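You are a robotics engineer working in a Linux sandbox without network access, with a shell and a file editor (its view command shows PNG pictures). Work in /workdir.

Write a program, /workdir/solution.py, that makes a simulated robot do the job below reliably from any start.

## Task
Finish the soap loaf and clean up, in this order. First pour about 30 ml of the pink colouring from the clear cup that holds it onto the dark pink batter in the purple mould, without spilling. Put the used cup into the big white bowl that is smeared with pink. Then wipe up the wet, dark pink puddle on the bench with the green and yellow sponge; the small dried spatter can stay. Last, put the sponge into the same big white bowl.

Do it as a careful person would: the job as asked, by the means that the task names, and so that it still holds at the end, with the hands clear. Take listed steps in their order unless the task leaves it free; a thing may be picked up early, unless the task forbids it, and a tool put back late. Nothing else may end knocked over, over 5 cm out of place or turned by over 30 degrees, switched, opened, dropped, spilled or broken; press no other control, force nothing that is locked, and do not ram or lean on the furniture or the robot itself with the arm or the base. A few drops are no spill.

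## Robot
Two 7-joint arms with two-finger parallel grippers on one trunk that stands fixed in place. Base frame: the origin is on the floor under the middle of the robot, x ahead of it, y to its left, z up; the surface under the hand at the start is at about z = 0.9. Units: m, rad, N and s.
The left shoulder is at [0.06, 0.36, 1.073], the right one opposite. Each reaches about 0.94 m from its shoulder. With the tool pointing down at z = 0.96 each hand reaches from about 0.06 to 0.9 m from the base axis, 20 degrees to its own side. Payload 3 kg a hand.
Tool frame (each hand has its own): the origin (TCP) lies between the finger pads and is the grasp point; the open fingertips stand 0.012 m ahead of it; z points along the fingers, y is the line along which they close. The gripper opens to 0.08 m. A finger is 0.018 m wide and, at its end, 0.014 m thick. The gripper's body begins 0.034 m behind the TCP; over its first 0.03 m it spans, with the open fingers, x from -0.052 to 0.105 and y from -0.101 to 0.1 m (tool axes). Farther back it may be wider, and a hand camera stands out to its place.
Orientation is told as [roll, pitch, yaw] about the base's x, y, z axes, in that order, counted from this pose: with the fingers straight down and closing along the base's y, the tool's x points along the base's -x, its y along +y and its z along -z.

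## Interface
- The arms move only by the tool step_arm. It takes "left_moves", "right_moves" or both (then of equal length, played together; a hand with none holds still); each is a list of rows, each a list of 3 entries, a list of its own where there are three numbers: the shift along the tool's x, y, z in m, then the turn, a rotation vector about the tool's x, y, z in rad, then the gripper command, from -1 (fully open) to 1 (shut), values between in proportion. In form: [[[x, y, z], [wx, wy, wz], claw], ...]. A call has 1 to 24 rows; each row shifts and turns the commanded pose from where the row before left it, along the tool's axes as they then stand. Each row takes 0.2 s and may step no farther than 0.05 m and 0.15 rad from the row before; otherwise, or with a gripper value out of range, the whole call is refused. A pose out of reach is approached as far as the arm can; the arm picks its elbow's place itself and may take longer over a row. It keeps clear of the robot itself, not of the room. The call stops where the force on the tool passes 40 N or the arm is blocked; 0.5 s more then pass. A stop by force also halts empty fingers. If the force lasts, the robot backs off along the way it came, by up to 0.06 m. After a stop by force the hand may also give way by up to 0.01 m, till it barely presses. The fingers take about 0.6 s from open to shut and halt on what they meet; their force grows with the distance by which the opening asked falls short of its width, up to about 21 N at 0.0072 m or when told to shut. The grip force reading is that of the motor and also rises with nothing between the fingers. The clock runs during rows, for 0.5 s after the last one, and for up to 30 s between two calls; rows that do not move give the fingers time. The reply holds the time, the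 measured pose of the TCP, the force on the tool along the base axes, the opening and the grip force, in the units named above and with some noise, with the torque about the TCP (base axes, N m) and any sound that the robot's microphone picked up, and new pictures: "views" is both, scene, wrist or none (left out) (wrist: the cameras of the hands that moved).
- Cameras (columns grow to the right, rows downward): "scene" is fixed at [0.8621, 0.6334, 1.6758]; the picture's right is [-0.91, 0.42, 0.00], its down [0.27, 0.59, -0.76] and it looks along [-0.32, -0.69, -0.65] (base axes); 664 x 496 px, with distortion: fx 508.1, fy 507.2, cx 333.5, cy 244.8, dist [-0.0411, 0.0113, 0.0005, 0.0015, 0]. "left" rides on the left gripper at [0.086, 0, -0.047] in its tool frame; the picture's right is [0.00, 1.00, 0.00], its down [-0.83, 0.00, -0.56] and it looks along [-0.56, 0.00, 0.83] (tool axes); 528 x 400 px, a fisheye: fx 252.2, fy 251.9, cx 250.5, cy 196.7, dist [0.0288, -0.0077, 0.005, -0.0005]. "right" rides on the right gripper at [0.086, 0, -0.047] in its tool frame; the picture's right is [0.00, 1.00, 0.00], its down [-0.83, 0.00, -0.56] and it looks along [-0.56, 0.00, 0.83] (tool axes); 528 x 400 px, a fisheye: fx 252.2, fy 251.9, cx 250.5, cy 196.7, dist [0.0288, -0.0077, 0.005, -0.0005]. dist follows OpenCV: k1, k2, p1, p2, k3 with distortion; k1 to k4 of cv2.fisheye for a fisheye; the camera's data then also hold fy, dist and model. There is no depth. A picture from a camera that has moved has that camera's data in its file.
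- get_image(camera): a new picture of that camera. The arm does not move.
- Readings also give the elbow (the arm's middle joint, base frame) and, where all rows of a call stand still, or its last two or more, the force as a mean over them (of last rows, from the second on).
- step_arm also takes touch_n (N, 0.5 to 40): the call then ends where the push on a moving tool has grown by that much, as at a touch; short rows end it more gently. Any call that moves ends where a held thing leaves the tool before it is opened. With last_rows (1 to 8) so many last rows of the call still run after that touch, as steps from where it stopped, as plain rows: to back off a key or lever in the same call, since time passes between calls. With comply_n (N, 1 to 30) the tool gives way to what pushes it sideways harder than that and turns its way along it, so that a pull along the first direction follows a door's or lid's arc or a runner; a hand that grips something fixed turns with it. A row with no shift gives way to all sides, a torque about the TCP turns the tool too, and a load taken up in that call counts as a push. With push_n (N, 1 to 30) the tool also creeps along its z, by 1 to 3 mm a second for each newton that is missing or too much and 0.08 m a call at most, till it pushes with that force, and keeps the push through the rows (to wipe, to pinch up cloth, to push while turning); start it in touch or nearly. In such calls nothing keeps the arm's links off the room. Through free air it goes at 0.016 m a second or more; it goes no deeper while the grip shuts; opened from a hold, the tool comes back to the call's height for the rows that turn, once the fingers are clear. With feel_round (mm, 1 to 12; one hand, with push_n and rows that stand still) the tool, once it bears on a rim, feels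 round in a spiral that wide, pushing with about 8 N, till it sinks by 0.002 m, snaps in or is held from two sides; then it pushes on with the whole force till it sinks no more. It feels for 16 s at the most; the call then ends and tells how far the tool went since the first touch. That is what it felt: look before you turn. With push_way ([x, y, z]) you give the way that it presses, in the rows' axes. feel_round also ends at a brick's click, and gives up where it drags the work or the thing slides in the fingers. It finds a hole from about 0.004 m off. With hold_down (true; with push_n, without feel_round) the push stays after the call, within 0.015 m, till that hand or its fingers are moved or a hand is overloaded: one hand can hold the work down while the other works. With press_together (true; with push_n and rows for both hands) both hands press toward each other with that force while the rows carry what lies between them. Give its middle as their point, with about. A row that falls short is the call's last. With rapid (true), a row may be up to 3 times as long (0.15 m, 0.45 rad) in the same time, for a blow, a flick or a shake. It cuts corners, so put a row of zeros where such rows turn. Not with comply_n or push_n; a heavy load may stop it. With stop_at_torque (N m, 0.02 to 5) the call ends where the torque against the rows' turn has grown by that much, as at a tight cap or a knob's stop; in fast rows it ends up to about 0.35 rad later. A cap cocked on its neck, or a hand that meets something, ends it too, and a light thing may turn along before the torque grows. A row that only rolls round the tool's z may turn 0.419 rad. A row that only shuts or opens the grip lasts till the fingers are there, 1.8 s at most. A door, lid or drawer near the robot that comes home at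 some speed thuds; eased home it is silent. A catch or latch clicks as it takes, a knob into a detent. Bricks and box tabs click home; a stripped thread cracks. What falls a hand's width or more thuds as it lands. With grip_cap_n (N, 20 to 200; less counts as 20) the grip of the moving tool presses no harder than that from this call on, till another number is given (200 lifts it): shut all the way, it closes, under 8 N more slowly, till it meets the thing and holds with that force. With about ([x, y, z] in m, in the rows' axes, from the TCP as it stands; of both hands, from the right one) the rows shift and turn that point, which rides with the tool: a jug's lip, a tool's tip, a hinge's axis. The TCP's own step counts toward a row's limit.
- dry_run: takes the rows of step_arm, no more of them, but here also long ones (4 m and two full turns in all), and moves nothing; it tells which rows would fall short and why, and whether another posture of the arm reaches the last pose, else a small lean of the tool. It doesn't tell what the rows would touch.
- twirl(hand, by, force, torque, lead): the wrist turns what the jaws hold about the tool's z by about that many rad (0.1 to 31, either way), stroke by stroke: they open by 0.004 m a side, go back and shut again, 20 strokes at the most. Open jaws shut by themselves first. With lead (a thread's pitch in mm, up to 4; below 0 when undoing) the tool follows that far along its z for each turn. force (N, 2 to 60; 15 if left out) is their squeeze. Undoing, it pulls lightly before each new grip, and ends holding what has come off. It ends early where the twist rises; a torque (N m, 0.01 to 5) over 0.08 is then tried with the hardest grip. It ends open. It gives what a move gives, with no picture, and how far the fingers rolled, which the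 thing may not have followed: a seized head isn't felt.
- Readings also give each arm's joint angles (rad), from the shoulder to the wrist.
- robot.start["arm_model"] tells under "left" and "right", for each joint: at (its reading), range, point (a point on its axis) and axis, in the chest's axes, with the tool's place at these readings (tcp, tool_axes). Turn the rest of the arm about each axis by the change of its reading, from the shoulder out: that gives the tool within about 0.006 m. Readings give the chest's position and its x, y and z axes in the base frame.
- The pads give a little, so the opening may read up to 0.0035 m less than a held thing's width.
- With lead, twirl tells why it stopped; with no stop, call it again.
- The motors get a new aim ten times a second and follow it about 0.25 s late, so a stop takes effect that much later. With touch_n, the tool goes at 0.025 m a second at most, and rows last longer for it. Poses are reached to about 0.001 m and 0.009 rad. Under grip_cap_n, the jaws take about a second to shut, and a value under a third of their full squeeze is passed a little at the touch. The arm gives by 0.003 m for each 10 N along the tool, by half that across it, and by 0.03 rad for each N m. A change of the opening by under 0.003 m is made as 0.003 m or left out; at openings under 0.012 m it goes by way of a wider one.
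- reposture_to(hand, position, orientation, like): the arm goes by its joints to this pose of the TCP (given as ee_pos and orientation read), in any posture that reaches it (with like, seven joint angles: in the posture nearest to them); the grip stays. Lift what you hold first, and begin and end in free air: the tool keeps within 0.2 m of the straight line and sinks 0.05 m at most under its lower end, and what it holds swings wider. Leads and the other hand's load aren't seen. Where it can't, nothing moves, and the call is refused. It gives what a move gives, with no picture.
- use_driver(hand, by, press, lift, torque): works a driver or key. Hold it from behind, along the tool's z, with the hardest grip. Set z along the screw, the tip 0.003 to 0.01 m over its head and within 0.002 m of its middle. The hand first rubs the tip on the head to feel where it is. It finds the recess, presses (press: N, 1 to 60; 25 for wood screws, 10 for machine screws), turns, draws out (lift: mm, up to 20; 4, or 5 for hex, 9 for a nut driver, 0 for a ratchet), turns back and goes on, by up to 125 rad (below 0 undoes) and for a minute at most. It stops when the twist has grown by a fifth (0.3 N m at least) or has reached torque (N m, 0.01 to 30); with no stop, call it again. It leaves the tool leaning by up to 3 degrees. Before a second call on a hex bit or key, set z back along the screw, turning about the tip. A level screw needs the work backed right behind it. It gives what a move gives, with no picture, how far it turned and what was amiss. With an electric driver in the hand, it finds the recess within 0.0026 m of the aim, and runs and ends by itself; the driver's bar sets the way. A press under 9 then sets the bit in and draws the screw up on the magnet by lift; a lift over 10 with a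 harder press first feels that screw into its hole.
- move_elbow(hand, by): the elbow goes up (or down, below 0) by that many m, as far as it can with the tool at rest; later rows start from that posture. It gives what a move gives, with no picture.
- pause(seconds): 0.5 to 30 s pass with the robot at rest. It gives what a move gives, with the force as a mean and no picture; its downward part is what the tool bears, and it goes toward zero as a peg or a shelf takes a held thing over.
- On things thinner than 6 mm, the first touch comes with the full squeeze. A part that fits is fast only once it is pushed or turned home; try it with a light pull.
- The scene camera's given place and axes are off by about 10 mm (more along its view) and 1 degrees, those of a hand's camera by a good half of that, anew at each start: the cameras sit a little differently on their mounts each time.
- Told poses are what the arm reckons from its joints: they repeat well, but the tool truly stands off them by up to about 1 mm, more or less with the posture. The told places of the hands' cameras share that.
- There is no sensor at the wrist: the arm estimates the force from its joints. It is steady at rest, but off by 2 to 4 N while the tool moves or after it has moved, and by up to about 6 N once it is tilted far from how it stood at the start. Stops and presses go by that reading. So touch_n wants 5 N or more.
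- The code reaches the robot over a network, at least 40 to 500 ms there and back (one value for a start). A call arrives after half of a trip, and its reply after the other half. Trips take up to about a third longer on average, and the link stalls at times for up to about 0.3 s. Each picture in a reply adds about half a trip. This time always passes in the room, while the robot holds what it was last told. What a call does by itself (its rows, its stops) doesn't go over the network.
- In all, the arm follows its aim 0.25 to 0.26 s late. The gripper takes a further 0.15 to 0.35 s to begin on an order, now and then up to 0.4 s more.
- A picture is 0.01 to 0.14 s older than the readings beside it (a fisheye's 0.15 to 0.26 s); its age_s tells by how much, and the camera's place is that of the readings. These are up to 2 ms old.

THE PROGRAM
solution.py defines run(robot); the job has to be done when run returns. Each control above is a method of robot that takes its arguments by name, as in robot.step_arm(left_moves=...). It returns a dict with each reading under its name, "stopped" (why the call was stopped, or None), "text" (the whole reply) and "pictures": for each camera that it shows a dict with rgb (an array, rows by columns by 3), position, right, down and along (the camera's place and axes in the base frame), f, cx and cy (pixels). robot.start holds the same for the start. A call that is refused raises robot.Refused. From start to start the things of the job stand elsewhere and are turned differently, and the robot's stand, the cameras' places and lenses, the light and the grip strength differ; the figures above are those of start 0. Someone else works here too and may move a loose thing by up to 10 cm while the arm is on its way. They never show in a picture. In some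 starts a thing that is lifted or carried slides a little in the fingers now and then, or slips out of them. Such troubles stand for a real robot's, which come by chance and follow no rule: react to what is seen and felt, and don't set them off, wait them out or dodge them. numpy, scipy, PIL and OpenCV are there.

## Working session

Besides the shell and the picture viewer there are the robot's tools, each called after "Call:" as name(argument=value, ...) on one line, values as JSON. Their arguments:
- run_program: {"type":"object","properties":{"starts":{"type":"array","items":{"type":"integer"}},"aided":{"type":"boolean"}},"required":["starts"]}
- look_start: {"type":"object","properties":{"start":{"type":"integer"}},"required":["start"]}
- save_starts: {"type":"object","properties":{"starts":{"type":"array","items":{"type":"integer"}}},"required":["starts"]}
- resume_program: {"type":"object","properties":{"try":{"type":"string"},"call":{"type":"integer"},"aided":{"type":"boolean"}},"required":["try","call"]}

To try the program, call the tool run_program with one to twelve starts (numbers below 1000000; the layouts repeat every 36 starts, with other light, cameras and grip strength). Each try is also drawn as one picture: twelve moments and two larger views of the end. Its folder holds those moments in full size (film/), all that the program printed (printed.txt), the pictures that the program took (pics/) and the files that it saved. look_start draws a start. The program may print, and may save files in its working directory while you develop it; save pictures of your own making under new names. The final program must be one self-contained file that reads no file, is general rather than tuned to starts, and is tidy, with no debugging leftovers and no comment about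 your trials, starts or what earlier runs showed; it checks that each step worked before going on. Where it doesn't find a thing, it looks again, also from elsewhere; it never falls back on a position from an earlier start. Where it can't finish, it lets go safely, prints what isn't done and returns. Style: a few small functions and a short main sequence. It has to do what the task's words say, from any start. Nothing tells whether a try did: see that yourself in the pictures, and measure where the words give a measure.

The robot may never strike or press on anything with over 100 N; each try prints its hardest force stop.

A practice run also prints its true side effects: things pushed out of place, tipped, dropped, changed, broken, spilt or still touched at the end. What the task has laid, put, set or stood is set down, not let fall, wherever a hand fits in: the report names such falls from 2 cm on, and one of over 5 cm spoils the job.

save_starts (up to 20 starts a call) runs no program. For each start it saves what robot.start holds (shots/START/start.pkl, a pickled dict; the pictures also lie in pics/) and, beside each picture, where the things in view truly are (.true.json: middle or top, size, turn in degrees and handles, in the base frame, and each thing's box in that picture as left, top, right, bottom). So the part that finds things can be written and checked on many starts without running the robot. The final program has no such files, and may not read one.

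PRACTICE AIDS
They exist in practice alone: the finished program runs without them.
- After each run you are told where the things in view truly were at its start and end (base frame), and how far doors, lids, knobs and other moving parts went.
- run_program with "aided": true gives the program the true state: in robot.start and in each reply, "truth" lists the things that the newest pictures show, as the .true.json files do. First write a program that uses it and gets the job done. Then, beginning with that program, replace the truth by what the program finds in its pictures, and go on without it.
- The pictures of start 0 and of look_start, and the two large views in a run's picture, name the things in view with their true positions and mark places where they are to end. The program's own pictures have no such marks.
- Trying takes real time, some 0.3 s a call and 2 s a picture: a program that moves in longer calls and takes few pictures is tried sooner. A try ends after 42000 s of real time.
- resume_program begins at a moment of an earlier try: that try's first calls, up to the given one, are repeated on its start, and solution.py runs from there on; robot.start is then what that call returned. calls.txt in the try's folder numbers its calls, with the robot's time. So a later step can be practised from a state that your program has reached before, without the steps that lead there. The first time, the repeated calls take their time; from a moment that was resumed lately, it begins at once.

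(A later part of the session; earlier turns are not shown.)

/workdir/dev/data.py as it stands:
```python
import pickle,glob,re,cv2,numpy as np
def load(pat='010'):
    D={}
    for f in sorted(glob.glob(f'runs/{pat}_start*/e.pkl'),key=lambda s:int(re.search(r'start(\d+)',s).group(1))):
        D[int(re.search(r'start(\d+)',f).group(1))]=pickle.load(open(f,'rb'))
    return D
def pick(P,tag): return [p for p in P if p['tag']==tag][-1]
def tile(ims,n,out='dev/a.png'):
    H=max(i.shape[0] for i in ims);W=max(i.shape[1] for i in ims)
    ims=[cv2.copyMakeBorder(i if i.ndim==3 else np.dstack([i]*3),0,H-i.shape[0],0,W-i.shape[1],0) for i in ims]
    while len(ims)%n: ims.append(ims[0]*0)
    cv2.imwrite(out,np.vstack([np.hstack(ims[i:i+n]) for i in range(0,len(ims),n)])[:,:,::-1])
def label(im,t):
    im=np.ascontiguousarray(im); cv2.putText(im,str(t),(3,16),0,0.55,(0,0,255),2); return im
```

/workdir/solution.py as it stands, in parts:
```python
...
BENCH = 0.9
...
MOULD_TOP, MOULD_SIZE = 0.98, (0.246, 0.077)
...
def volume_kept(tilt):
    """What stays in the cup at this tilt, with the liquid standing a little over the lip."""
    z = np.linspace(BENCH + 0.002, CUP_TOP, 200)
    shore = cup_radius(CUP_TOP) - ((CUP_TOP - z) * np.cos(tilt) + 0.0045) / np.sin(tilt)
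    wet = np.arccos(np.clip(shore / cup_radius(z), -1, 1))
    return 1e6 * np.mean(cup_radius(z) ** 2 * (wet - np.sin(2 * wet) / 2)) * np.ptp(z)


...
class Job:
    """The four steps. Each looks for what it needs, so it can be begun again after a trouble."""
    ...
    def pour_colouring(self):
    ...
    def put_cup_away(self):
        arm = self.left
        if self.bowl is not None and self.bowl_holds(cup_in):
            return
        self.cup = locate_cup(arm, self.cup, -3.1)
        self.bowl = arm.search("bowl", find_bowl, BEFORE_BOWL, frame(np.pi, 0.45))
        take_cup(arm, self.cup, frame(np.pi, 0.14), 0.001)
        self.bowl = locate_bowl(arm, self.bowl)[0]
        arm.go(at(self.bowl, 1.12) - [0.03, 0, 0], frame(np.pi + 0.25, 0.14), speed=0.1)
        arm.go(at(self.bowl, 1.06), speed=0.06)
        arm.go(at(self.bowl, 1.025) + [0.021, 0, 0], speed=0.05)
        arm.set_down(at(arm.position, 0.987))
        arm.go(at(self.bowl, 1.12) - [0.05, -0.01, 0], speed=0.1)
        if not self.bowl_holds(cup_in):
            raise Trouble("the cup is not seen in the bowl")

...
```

View /workdir/runs/011_start40/film.png

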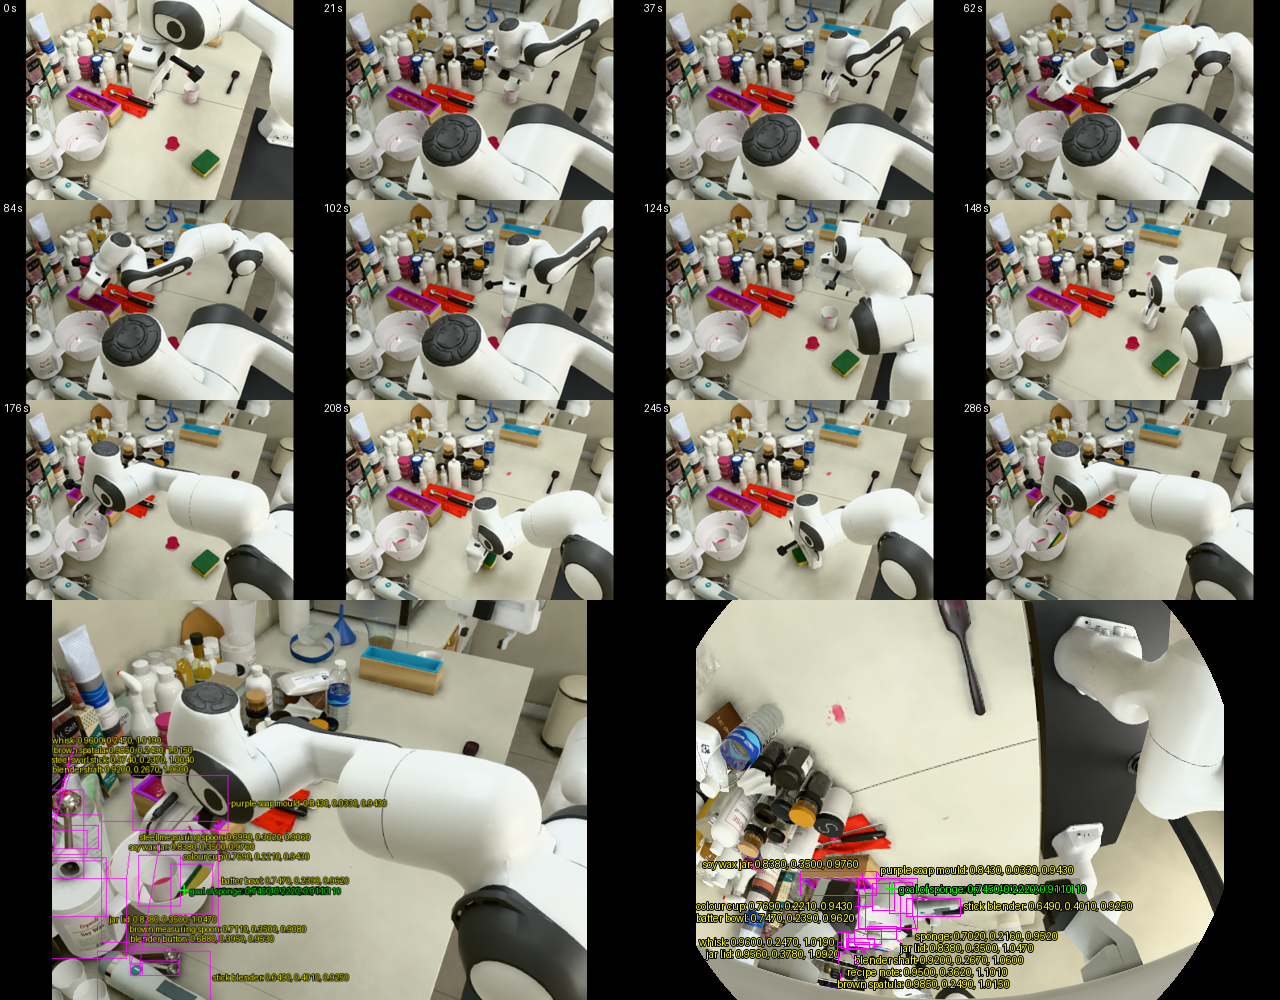

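```bash
cd /workdir; cp solution.py dev/solution_v1.py; ls runs/011_start40 runs/011_start40/pics | head -70; cat runs/011_start40/pics/$(ls runs/011_start40/pics | grep json | sed -n 5p); head -c 1500 runs/011_start40/calls.txt
```

```text
runs/011_start40:
calls.txt
film
film.png
pics
printed.txt
solution.py

runs/011_start40/pics:
000_left.json
000_left.png
000_right.json
000_right.png
000_scene.json
000_scene.png
005_right.json
005_right.png
008_right.json
008_right.png
012_right.json
012_right.png
016_right.json
016_right.png
020_right.json
020_right.png
025_right.json
025_right.png
038_right.json
038_right.png
043_right.json
043_right.png
054_right.json
054_right.png
059_left.json
059_left.png
070_right.json
070_right.png
077_left.json
077_left.png
081_left.json
081_left.png
084_left.json
084_left.png
089_left.json
089_left.png
094_left.json
094_left.png
104_left.json
104_left.png
118_left.json
118_left.png
122_left.json
122_left.png
126_left.json
126_left.png
129_left.json
129_left.png
150_left.json
150_left.png
158_left.json
158_left.png
161_left.json
161_left.png
170_left.json
170_left.png
181_left.json
181_left.png
{"position": [0.4308, -0.1712, 1.3409], "right": [-0.0027, 1.0, 0.0023], "down": [0.9569, 0.002, 0.2903], "along": [0.2903, 0.003, -0.9569], "f": 252.2, "cx": 250.5, "cy": 196.7, "fy": 251.9, "dist": [0.0288, -0.0077, 0.005, -0.0005], "model": "fisheye", "age_s": 0.224}1 2.9 s step_arm
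2 4.5 s step_arm
3 5.7 s pause
4 5.9 s get_image
5 8.1 s step_arm
6 9.3 s pause
7 9.5 s get_image
8 15.5 s step_arm
9 16.7 s pause
10 17.0 s get_image
11 20.6 s step_arm
12 21.8 s pause
13 22.0 s get_image
14 25.6 s step_arm
15 26.9 s pause
16 27.1 s get_image
17 28.7 s step_arm
18 30.1 s step_arm
19 31.4 s pause
20 31.6 s get_image
21 32.7 s step_arm
22 34.8 s step_arm
23 37.2 s step_arm
24 39.1 s step_arm
25 41.2 s step_arm
26 46.7 s step_arm
27 48.9 s step_arm
28 53.0 s step_arm
29 54.2 s pause
30 54.4 s get_image
31 57.4 s step_arm
32 61.5 s step_arm
33 62.8 s pause
34 63.0 s get_image
35 64.9 s step_arm
36 70.4 s step_arm
37 73.6 s step_arm
38 78.5 s pause
39 79.4 s step_arm
40 83.0 s step_arm
41 84.2 s pause
42 84.4 s get_image
43 86.4 s step_arm
44 90.3 s step_arm
45 91.6 s pause
46 91.8 s get_image
47 94.2 s step_arm
48 96.2 s step_arm
49 98.2 s step_arm
50 100.5 s step_arm
51 102.4 s step_arm
52 103.4 s step_arm
53 104.9 s step_arm
54 106.1 s pause
55 106.4 s get_image
56 108.3 s step_arm
57 111.9 s step_arm
58 116.8 s step_arm
59 118.0 s pause
60 118.2 s get_image
61 122.6 s step_arm
62 123.8 s pause
63 124.0 s get_image
64 127.6 s step_arm
65 128.8 s pause
66 129.1 s get_image
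67 130.9 s step_arm
68 134.1 s step_arm
69 135.3 s pause
70 135.5 s get_image
71 138.6 s step_arm
72 139.9 s step_arm
73 141.2 s pause
74 141.4 s get_image
75 142.4 s step_arm
76 144.3 s step_arm
77 147.5 s step_arm
78 149.3 s step_arm
79 151.6 s step_arm
80 155.7 s step_arm
```

```bash
cd /workdir; cat >> dev/data.py <<'EOF'
import json,os
def pics(run):
    out=[]
    for f in sorted(glob.glob(f'runs/{run}/pics/*.json')):
        if f.endswith('true.json') or os.path.basename(f).startswith('000'): continue
        p={k:(np.array(v) if isinstance(v,list) else v) for k,v in json.load(open(f)).items()}
        p['rgb']=cv2.imread(f[:-5]+'.png')[:,:,::-1].copy(); p['tag']=os.path.basename(f)[:-5]; out.append(p)
    return out
EOF
cat > dev/all.py <<'EOF'
import sys; sys.path.insert(0,'dev')
from data import *
P=pics(sys.argv[1]); a,b=(int(x) for x in sys.argv[2:4]) if len(sys.argv)>2 else (0,99)
k=0.66 if len(P[a:b])>12 else 1
tile([label(cv2.resize(p['rgb'],None,fx=k,fy=k,interpolation=cv2.INTER_AREA),p['tag']) for p in P[a:b]],6 if k<1 else 4)
EOF
python dev/all.py 011_start51
```

```text
(no output)
```

View /workdir/dev/a.png

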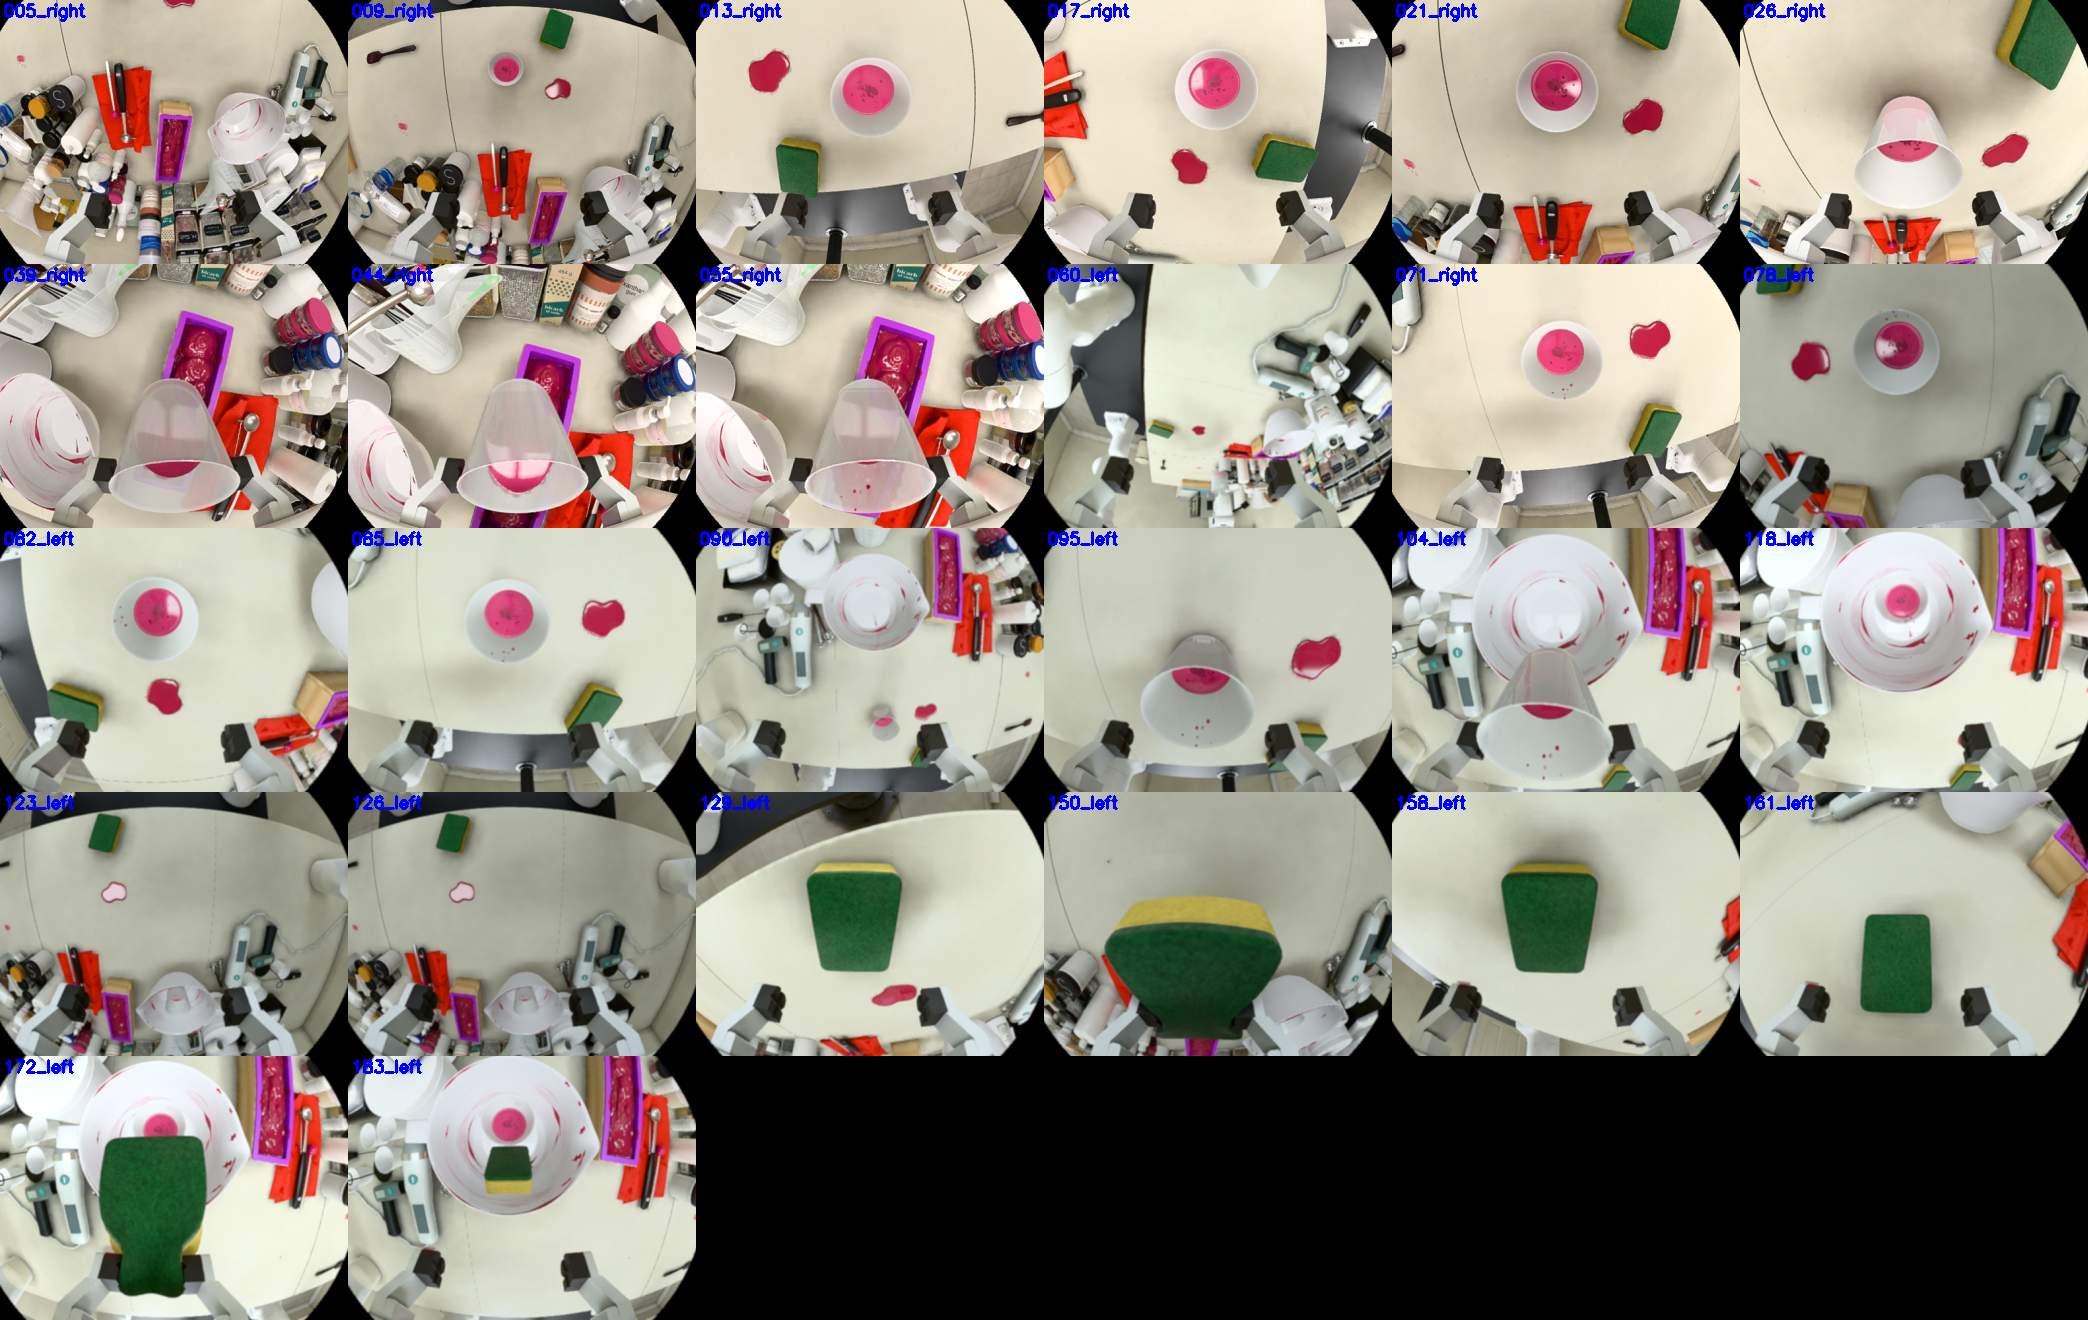

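```bash
cd /workdir; sed -i 's/np.cos(tilt) + 0.0045) \/ np.sin(tilt)/np.cos(tilt) + 0.005) \/ np.sin(tilt)/' solution.py; cp solution.py dev/solution_v2.py; cat >> solution.py <<'EOF'


def find_mould(view, near=None, share=0):
    return np.array([0.62, -0.02, MOULD_TOP]), -0.07


def free_spot(view, edge):
    return np.array([0.42, -0.22, BENCH])


def run(robot):
    job = Job(robot)
    job.pour_colouring()
    print([t for t in job.right.reading.get("truth", []) if t["name"] == "colour cup"])
EOF
```

```text
(no output)
```

Call:
run_program(starts=[40], aided=true)

```text
start 40: the program ran to its end; ended at 110 s after 57 calls; force stops 0; side effects: spilled 30 ml or g; sponge was laid on the spill, not wiped over it; something was spilt; picture: runs/012_start40/film.png
truly, at the start (base frame, m): colour cup middle [0.475, -0.233, 0.939], turned 139.0 degrees; purple soap mould middle [0.843, 0.033, 0.943], turned -94.0 degrees; batter bowl middle [0.747, 0.239, 0.962], turned -96.0 degrees; sponge middle [0.299, 0.092, 0.916]; bottle cap middle [0.761, -0.205, 1.057], turned 0.0 degrees; jar lid middle [0.664, -0.235, 0.983], turned -90.0 degrees; jar lid middle [0.675, -0.299, 1.009], turned -90.0 degrees; jar lid middle [0.676, -0.298, 0.973], turned 80.0 degrees; sugar jar middle [0.664, -0.235, 0.943], turned -90.0 degrees; jar lid middle [0.731, -0.313, 0.993], turned -88.0 degrees; lotion base bottle middle [0.761, -0.205, 0.981], turned 0.0 degrees; jar lid middle [0.73, -0.257, 0.951], turned -162.0 degrees; bottle cap middle [0.691, -0.469, 1.093], turned -60.0 degrees; jar lid middle [0.677, -0.367, 0.973], turned -125.0 degrees; batter scoop middle [0.728, -0.099, 0.914], turned -1.0 degrees; umber oxide jar middle [0.676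, -0.298, 0.938], turned 80.0 degrees
truly, at the end (base frame, m): colour cup middle [0.418, -0.221, 0.939], turned -30.0 degrees; purple soap mould middle [0.843, 0.033, 0.943], turned -94.0 degrees; batter bowl middle [0.747, 0.239, 0.962], turned -96.0 degrees; sponge middle [0.299, 0.092, 0.916]; black spatula middle [0.32, -0.448, 0.905], turned -90.0 degrees; bottle cap middle [0.691, -0.469, 1.093], turned -60.0 degrees; batter jug middle [0.365, 0.72, 0.98], turned -70.0 degrees; jar lid middle [0.675, -0.299, 1.009], turned -90.0 degrees; water bottle middle [0.691, -0.469, 0.998], turned -60.0 degrees; infrared thermometer middle [0.61, 0.49, 0.916], turned -78.0 degrees; jar lid middle [0.677, -0.367, 0.973], turned -125.0 degrees; gold mica jar middle [0.675, -0.299, 0.995], turned -90.0 degrees; thermometer button middle [0.659, 0.476, 0.932], slid to -0.0 (shut 0.0, open 0.002); stick blender middle [0.649, 0.401, 0.925], turned 79.0 degrees
truly, parts that move: mister head slides from 0 (shut) to 7 (open) mm: -0 at the start, -0 to -0 on the way, -0 at the end; scoop release wire turns from 0 (shut) to 2 (open) degrees: -0 at the start, -0 to -0 on the way, -0 at the end; thermometer button slides from 0 (shut) to 2 (open) mm: -0 at the start, -0 to -0 on the way, -0 at the end
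Poured 28.7 ml of 73.5 ml.
[{'name': 'colour cup', 'centre': [0.418, -0.221, 0.939], 'size': [0.075, 0.073, 0.078], 'yaw': -30.0, 'tilt': 0, 'foot_top_z': [0.9, 0.978]}]
```

```bash
cd /workdir; cp dev/solution_v2.py solution.py; sed -i 's/frame(np.pi, 0.14), 0.001)/frame(np.pi, 0.14), 0.004)/' solution.py; cat > dev/lay.py <<'EOF'
import json,glob,numpy as np
def things(s):
    T={}
    for f in glob.glob(f'shots/{s}/pics/*.true.json'):
        d=json.load(open(f)); d=d if isinstance(d,list) else d.get('things',d)
        for t in d: T[t['name'],tuple(np.round(t.get('centre',t.get('top',[0,0,0])),2))]=t
    return list(T.values())
ALL=[]
for s in range(36):
    T=things(s); m=[t for t in T if t['name']=='purple soap mould']
    if not m: continue
    m=np.array(m[0]['centre'])
    for t in T:
        if t['name'] not in('colour cup','sponge') and 'centre' in t and 'size' in t: ALL.append((t['name'],np.array(t['centre'])[:2]-m[:2],t['size'],t.get('foot_top_z',[0,t['centre'][2]+t['size'][2]/2])[1]))
for s in range(36):
    T=things(s); g=lambda n:([t for t in T if t['name']==n] or [None])[0]
    m,c,sp=g('purple soap mould'),g('colour cup'),g('sponge'); m=np.array(m['centre'])[:2]
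    line=f'{s:2d} mould {m}'
    for t in c,sp:
        if t is None: line+=' ?'; continue
        p=np.array(t['centre'])[:2]
        d=[(np.linalg.norm(p-m-a[1])-min(a[2][:2])/2,a[0],a[3]) for a in ALL if a[3]>0.96]; d=min(d)
        line+=f" | {t['name'][-6:]} {p} {d[0]:.2f} to {d[1][:12]} {d[2]:.2f} pud {np.linalg.norm(p-m-[-.391,.015]):.2f}"
    if sp: C=np.array(sp['corners'])[:,:2]; d=max([C[1]-C[0],C[2]-C[1]],key=np.linalg.norm); line+=f' yaw {np.degrees(np.arctan2(d[1],d[0]))%180:.0f}'
    print(line)
EOF
python dev/lay.py
```

```text
 0 mould [ 0.893 -0.067] | ur cup [ 0.619 -0.352] 0.06 to jar lid 0.99 pud 0.32 | sponge [0.327 0.056] 0.38 to batter bowl 1.02 pud 0.21 yaw 6
 1 mould [ 0.892 -0.067] | ur cup [ 0.549 -0.168] 0.20 to jar lid 0.99 pud 0.13 | sponge [0.326 0.021] 0.39 to batter bowl 1.02 pud 0.19 yaw 153
 2 mould [ 0.842 -0.117] | ur cup [0.5   0.011] 0.16 to batter bowl 1.02 pud 0.12 | sponge [0.281 0.02 ] 0.37 to batter bowl 1.02 pud 0.21 yaw 71
 3 mould [ 0.892 -0.067] | ur cup [ 0.447 -0.286] 0.24 to jar lid 0.99 pud 0.24 | sponge [ 0.36  -0.077] 0.39 to batter bowl 1.02 pud 0.14 yaw 151
 4 mould [0.843 0.033] | ur cup [ 0.475 -0.233] 0.16 to jar lid 0.99 pud 0.28 | sponge [0.299 0.092] 0.38 to batter bowl 1.02 pud 0.16 yaw 69
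 5 mould [ 0.893 -0.067] | ur cup [ 0.55  -0.196] 0.18 to jar lid 0.99 pud 0.15 | sponge [0.377 0.169] 0.32 to stick blende 0.96 pud 0.25 yaw 51
 6 mould [ 0.842 -0.017] | ur cup [ 0.462 -0.138] 0.22 to jar lid 0.99 pud 0.14 | sponge [0.389 0.107] 0.27 to batter bowl 1.02 pud 0.13 yaw 161
 7 mould [ 0.892 -0.067] | ur cup [ 0.52  -0.351] 0.16 to jar lid 0.99 pud 0.30 | sponge [0.45  0.246] 0.23 to stick blende 0.96 pud 0.30 yaw 29
 8 mould [ 0.892 -0.067] | ur cup [ 0.442 -0.184] 0.28 to jar lid 0.99 pud 0.14 | sponge [0.473 0.148] 0.23 to batter bowl 1.02 pud 0.20 yaw 161
 9 mould [ 0.842 -0.017] | ur cup [ 0.415 -0.286] 0.21 to jar lid 0.99 pud 0.29 | sponge [0.437 0.284] 0.19 to stick blende 0.96 pud 0.29 yaw 51
10 mould [ 0.842 -0.067] | ur cup [ 0.381 -0.242] 0.26 to jar lid 0.99 pud 0.20 | sponge [0.375 0.089] 0.28 to batter bowl 1.02 pud 0.16 yaw 149
11 mould [ 0.893 -0.117] | ur cup [ 0.426 -0.236] 0.29 to jar lid 0.99 pud 0.15 | sponge [ 0.342 -0.114] 0.40 to batter bowl 1.02 pud 0.16 yaw 106
12 mould [ 0.843 -0.017] | ur cup [ 0.358 -0.152] 0.30 to jar lid 0.99 pud 0.18 | sponge [0.443 0.229] 0.21 to batter bowl 1.02 pud 0.23 yaw 175
13 mould [ 0.843 -0.117] | ur cup [ 0.46  -0.374] 0.17 to jar lid 0.99 pud 0.27 | sponge [0.321 0.011] 0.34 to batter bowl 1.02 pud 0.17 yaw 80
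14 mould [ 0.843 -0.117] | ur cup [ 0.357 -0.262] 0.30 to jar lid 0.99 pud 0.19 | sponge [ 0.325 -0.123] 0.38 to batter bowl 1.02 pud 0.13 yaw 70
15 mould [ 0.842 -0.067] | ur cup [ 0.403 -0.188] 0.27 to jar lid 0.99 pud 0.14 | sponge [ 0.294 -0.064] 0.40 to batter bowl 1.02 pud 0.16 yaw 163
16 mould [ 0.792 -0.117] | ur cup [ 0.377 -0.317] 0.21 to jar lid 0.99 pud 0.22 | sponge [0.243 0.025] 0.36 to batter bowl 1.02 pud 0.20 yaw 79
17 mould [ 0.842 -0.017] | ur cup [ 0.574 -0.039] 0.19 to batter bowl 1.02 pud 0.13 | sponge [0.313 0.002] 0.38 to batter bowl 1.02 pud 0.14 yaw 58
18 mould [ 0.892 -0.067] | ur cup [ 0.487 -0.347] 0.19 to jar lid 0.99 pud 0.30 | sponge [0.445 0.209] 0.24 to stick blende 0.96 pud 0.27 yaw 97
19 mould [ 0.842 -0.017] | ur cup [ 0.545 -0.282] 0.08 to jar lid 0.99 pud 0.30 | sponge [0.28  0.045] 0.39 to batter bowl 1.02 pud 0.18 yaw 69
20 mould [ 0.842 -0.067] | ur cup [ 0.471 -0.331] 0.16 to jar lid 0.99 pud 0.28 | sponge [0.263 0.147] 0.39 to batter bowl 1.02 pud 0.27 yaw 79
21 mould [ 0.843 -0.067] | ur cup [0.426 0.073] 0.23 to batter bowl 1.02 pud 0.13 | sponge [0.454 0.181] 0.20 to batter bowl 1.02 pud 0.23 yaw 10
22 mould [ 0.842 -0.117] | ur cup [ 0.478 -0.355] 0.15 to jar lid 0.99 pud 0.25 | sponge [0.405 0.107] 0.25 to batter bowl 1.02 pud 0.21 yaw 49
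23 mould [ 0.892 -0.017] | ur cup [ 0.567 -0.172] 0.15 to jar lid 0.99 pud 0.18 | sponge [0.439 0.202] 0.26 to batter bowl 1.02 pud 0.21 yaw 56
24 mould [ 0.892 -0.067] | ur cup [ 0.474 -0.295] 0.21 to jar lid 0.99 pud 0.24 | sponge [0.392 0.066] 0.32 to batter bowl 1.02 pud 0.16 yaw 12
25 mould [ 0.793 -0.117] | ur cup [ 0.341 -0.247] 0.27 to jar lid 0.99 pud 0.16 | sponge [0.213 0.149] 0.37 to stick blende 0.96 pud 0.31 yaw 170
26 mould [ 0.842 -0.067] | ur cup [ 0.44  -0.258] 0.20 to jar lid 0.99 pud 0.21 | sponge [0.336 0.22 ] 0.30 to stick blende 0.96 pud 0.30 yaw 173
27 mould [ 0.892 -0.067] | ur cup [ 0.575 -0.206] 0.16 to jar lid 0.99 pud 0.17 | sponge [0.366 0.123] 0.33 to batter bowl 1.02 pud 0.22 yaw 162
28 mould [ 0.842 -0.117] | ur cup [ 0.378 -0.252] 0.28 to jar lid 0.99 pud 0.17 | sponge [0.27  0.138] 0.37 to stick blende 0.96 pud 0.30 yaw 35
29 mould [ 0.842 -0.067] | ur cup [ 0.531 -0.263] 0.12 to jar lid 0.99 pud 0.23 | sponge [0.327 0.155] 0.32 to batter bowl 1.02 pud 0.24 yaw 100
30 mould [ 0.842 -0.067] | ur cup [ 0.528 -0.294] 0.11 to jar lid 0.99 pud 0.25 | sponge [0.447 0.074] 0.21 to batter bowl 1.02 pud 0.13 yaw 53
31 mould [ 0.892 -0.017] | ur cup [ 0.54 -0.24] 0.15 to jar lid 0.99 pud 0.24 | sponge [0.493 0.126] 0.21 to batter bowl 1.02 pud 0.13 yaw 127
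32 mould [ 0.842 -0.017] | ur cup [ 0.422 -0.131] 0.25 to jar lid 0.99 pud 0.13 | sponge [ 0.298 -0.047] 0.40 to jar lid 0.99 pud 0.16 yaw 174
33 mould [ 0.843 -0.017] | ur cup [ 0.515 -0.287] 0.12 to jar lid 0.99 pud 0.29 | sponge [0.385 0.121] 0.27 to batter bowl 1.02 pud 0.14 yaw 71
34 mould [ 0.842 -0.067] | ur cup [ 0.495 -0.263] 0.15 to jar lid 0.99 pud 0.22 | sponge [0.418 0.181] 0.23 to stick blende 0.96 pud 0.24 yaw 143
35 mould [ 0.793 -0.117] | ur cup [ 0.395 -0.215] 0.24 to jar lid 0.99 pud 0.11 | sponge [0.314 0.114] 0.29 to batter bowl 1.02 pud 0.23 yaw 160
```

```bash
cd /workdir; python dev/mock.py; cp solution.py dev/solution_v2.py; python -c "
import random; random.seed(5)
print([36*random.randrange(2,27000)+l for l in (0,19,25,16,11,14,9,21,13,31,35,2)])"
```

```text
Poured 29.4 ml of 71.9 ml.
Done.
214.8399999999975 150 26
[734868, 301411, 875113, 423016, 938099, 814550, 872865, 769233, 625333, 34303, 549359, 915410]
```

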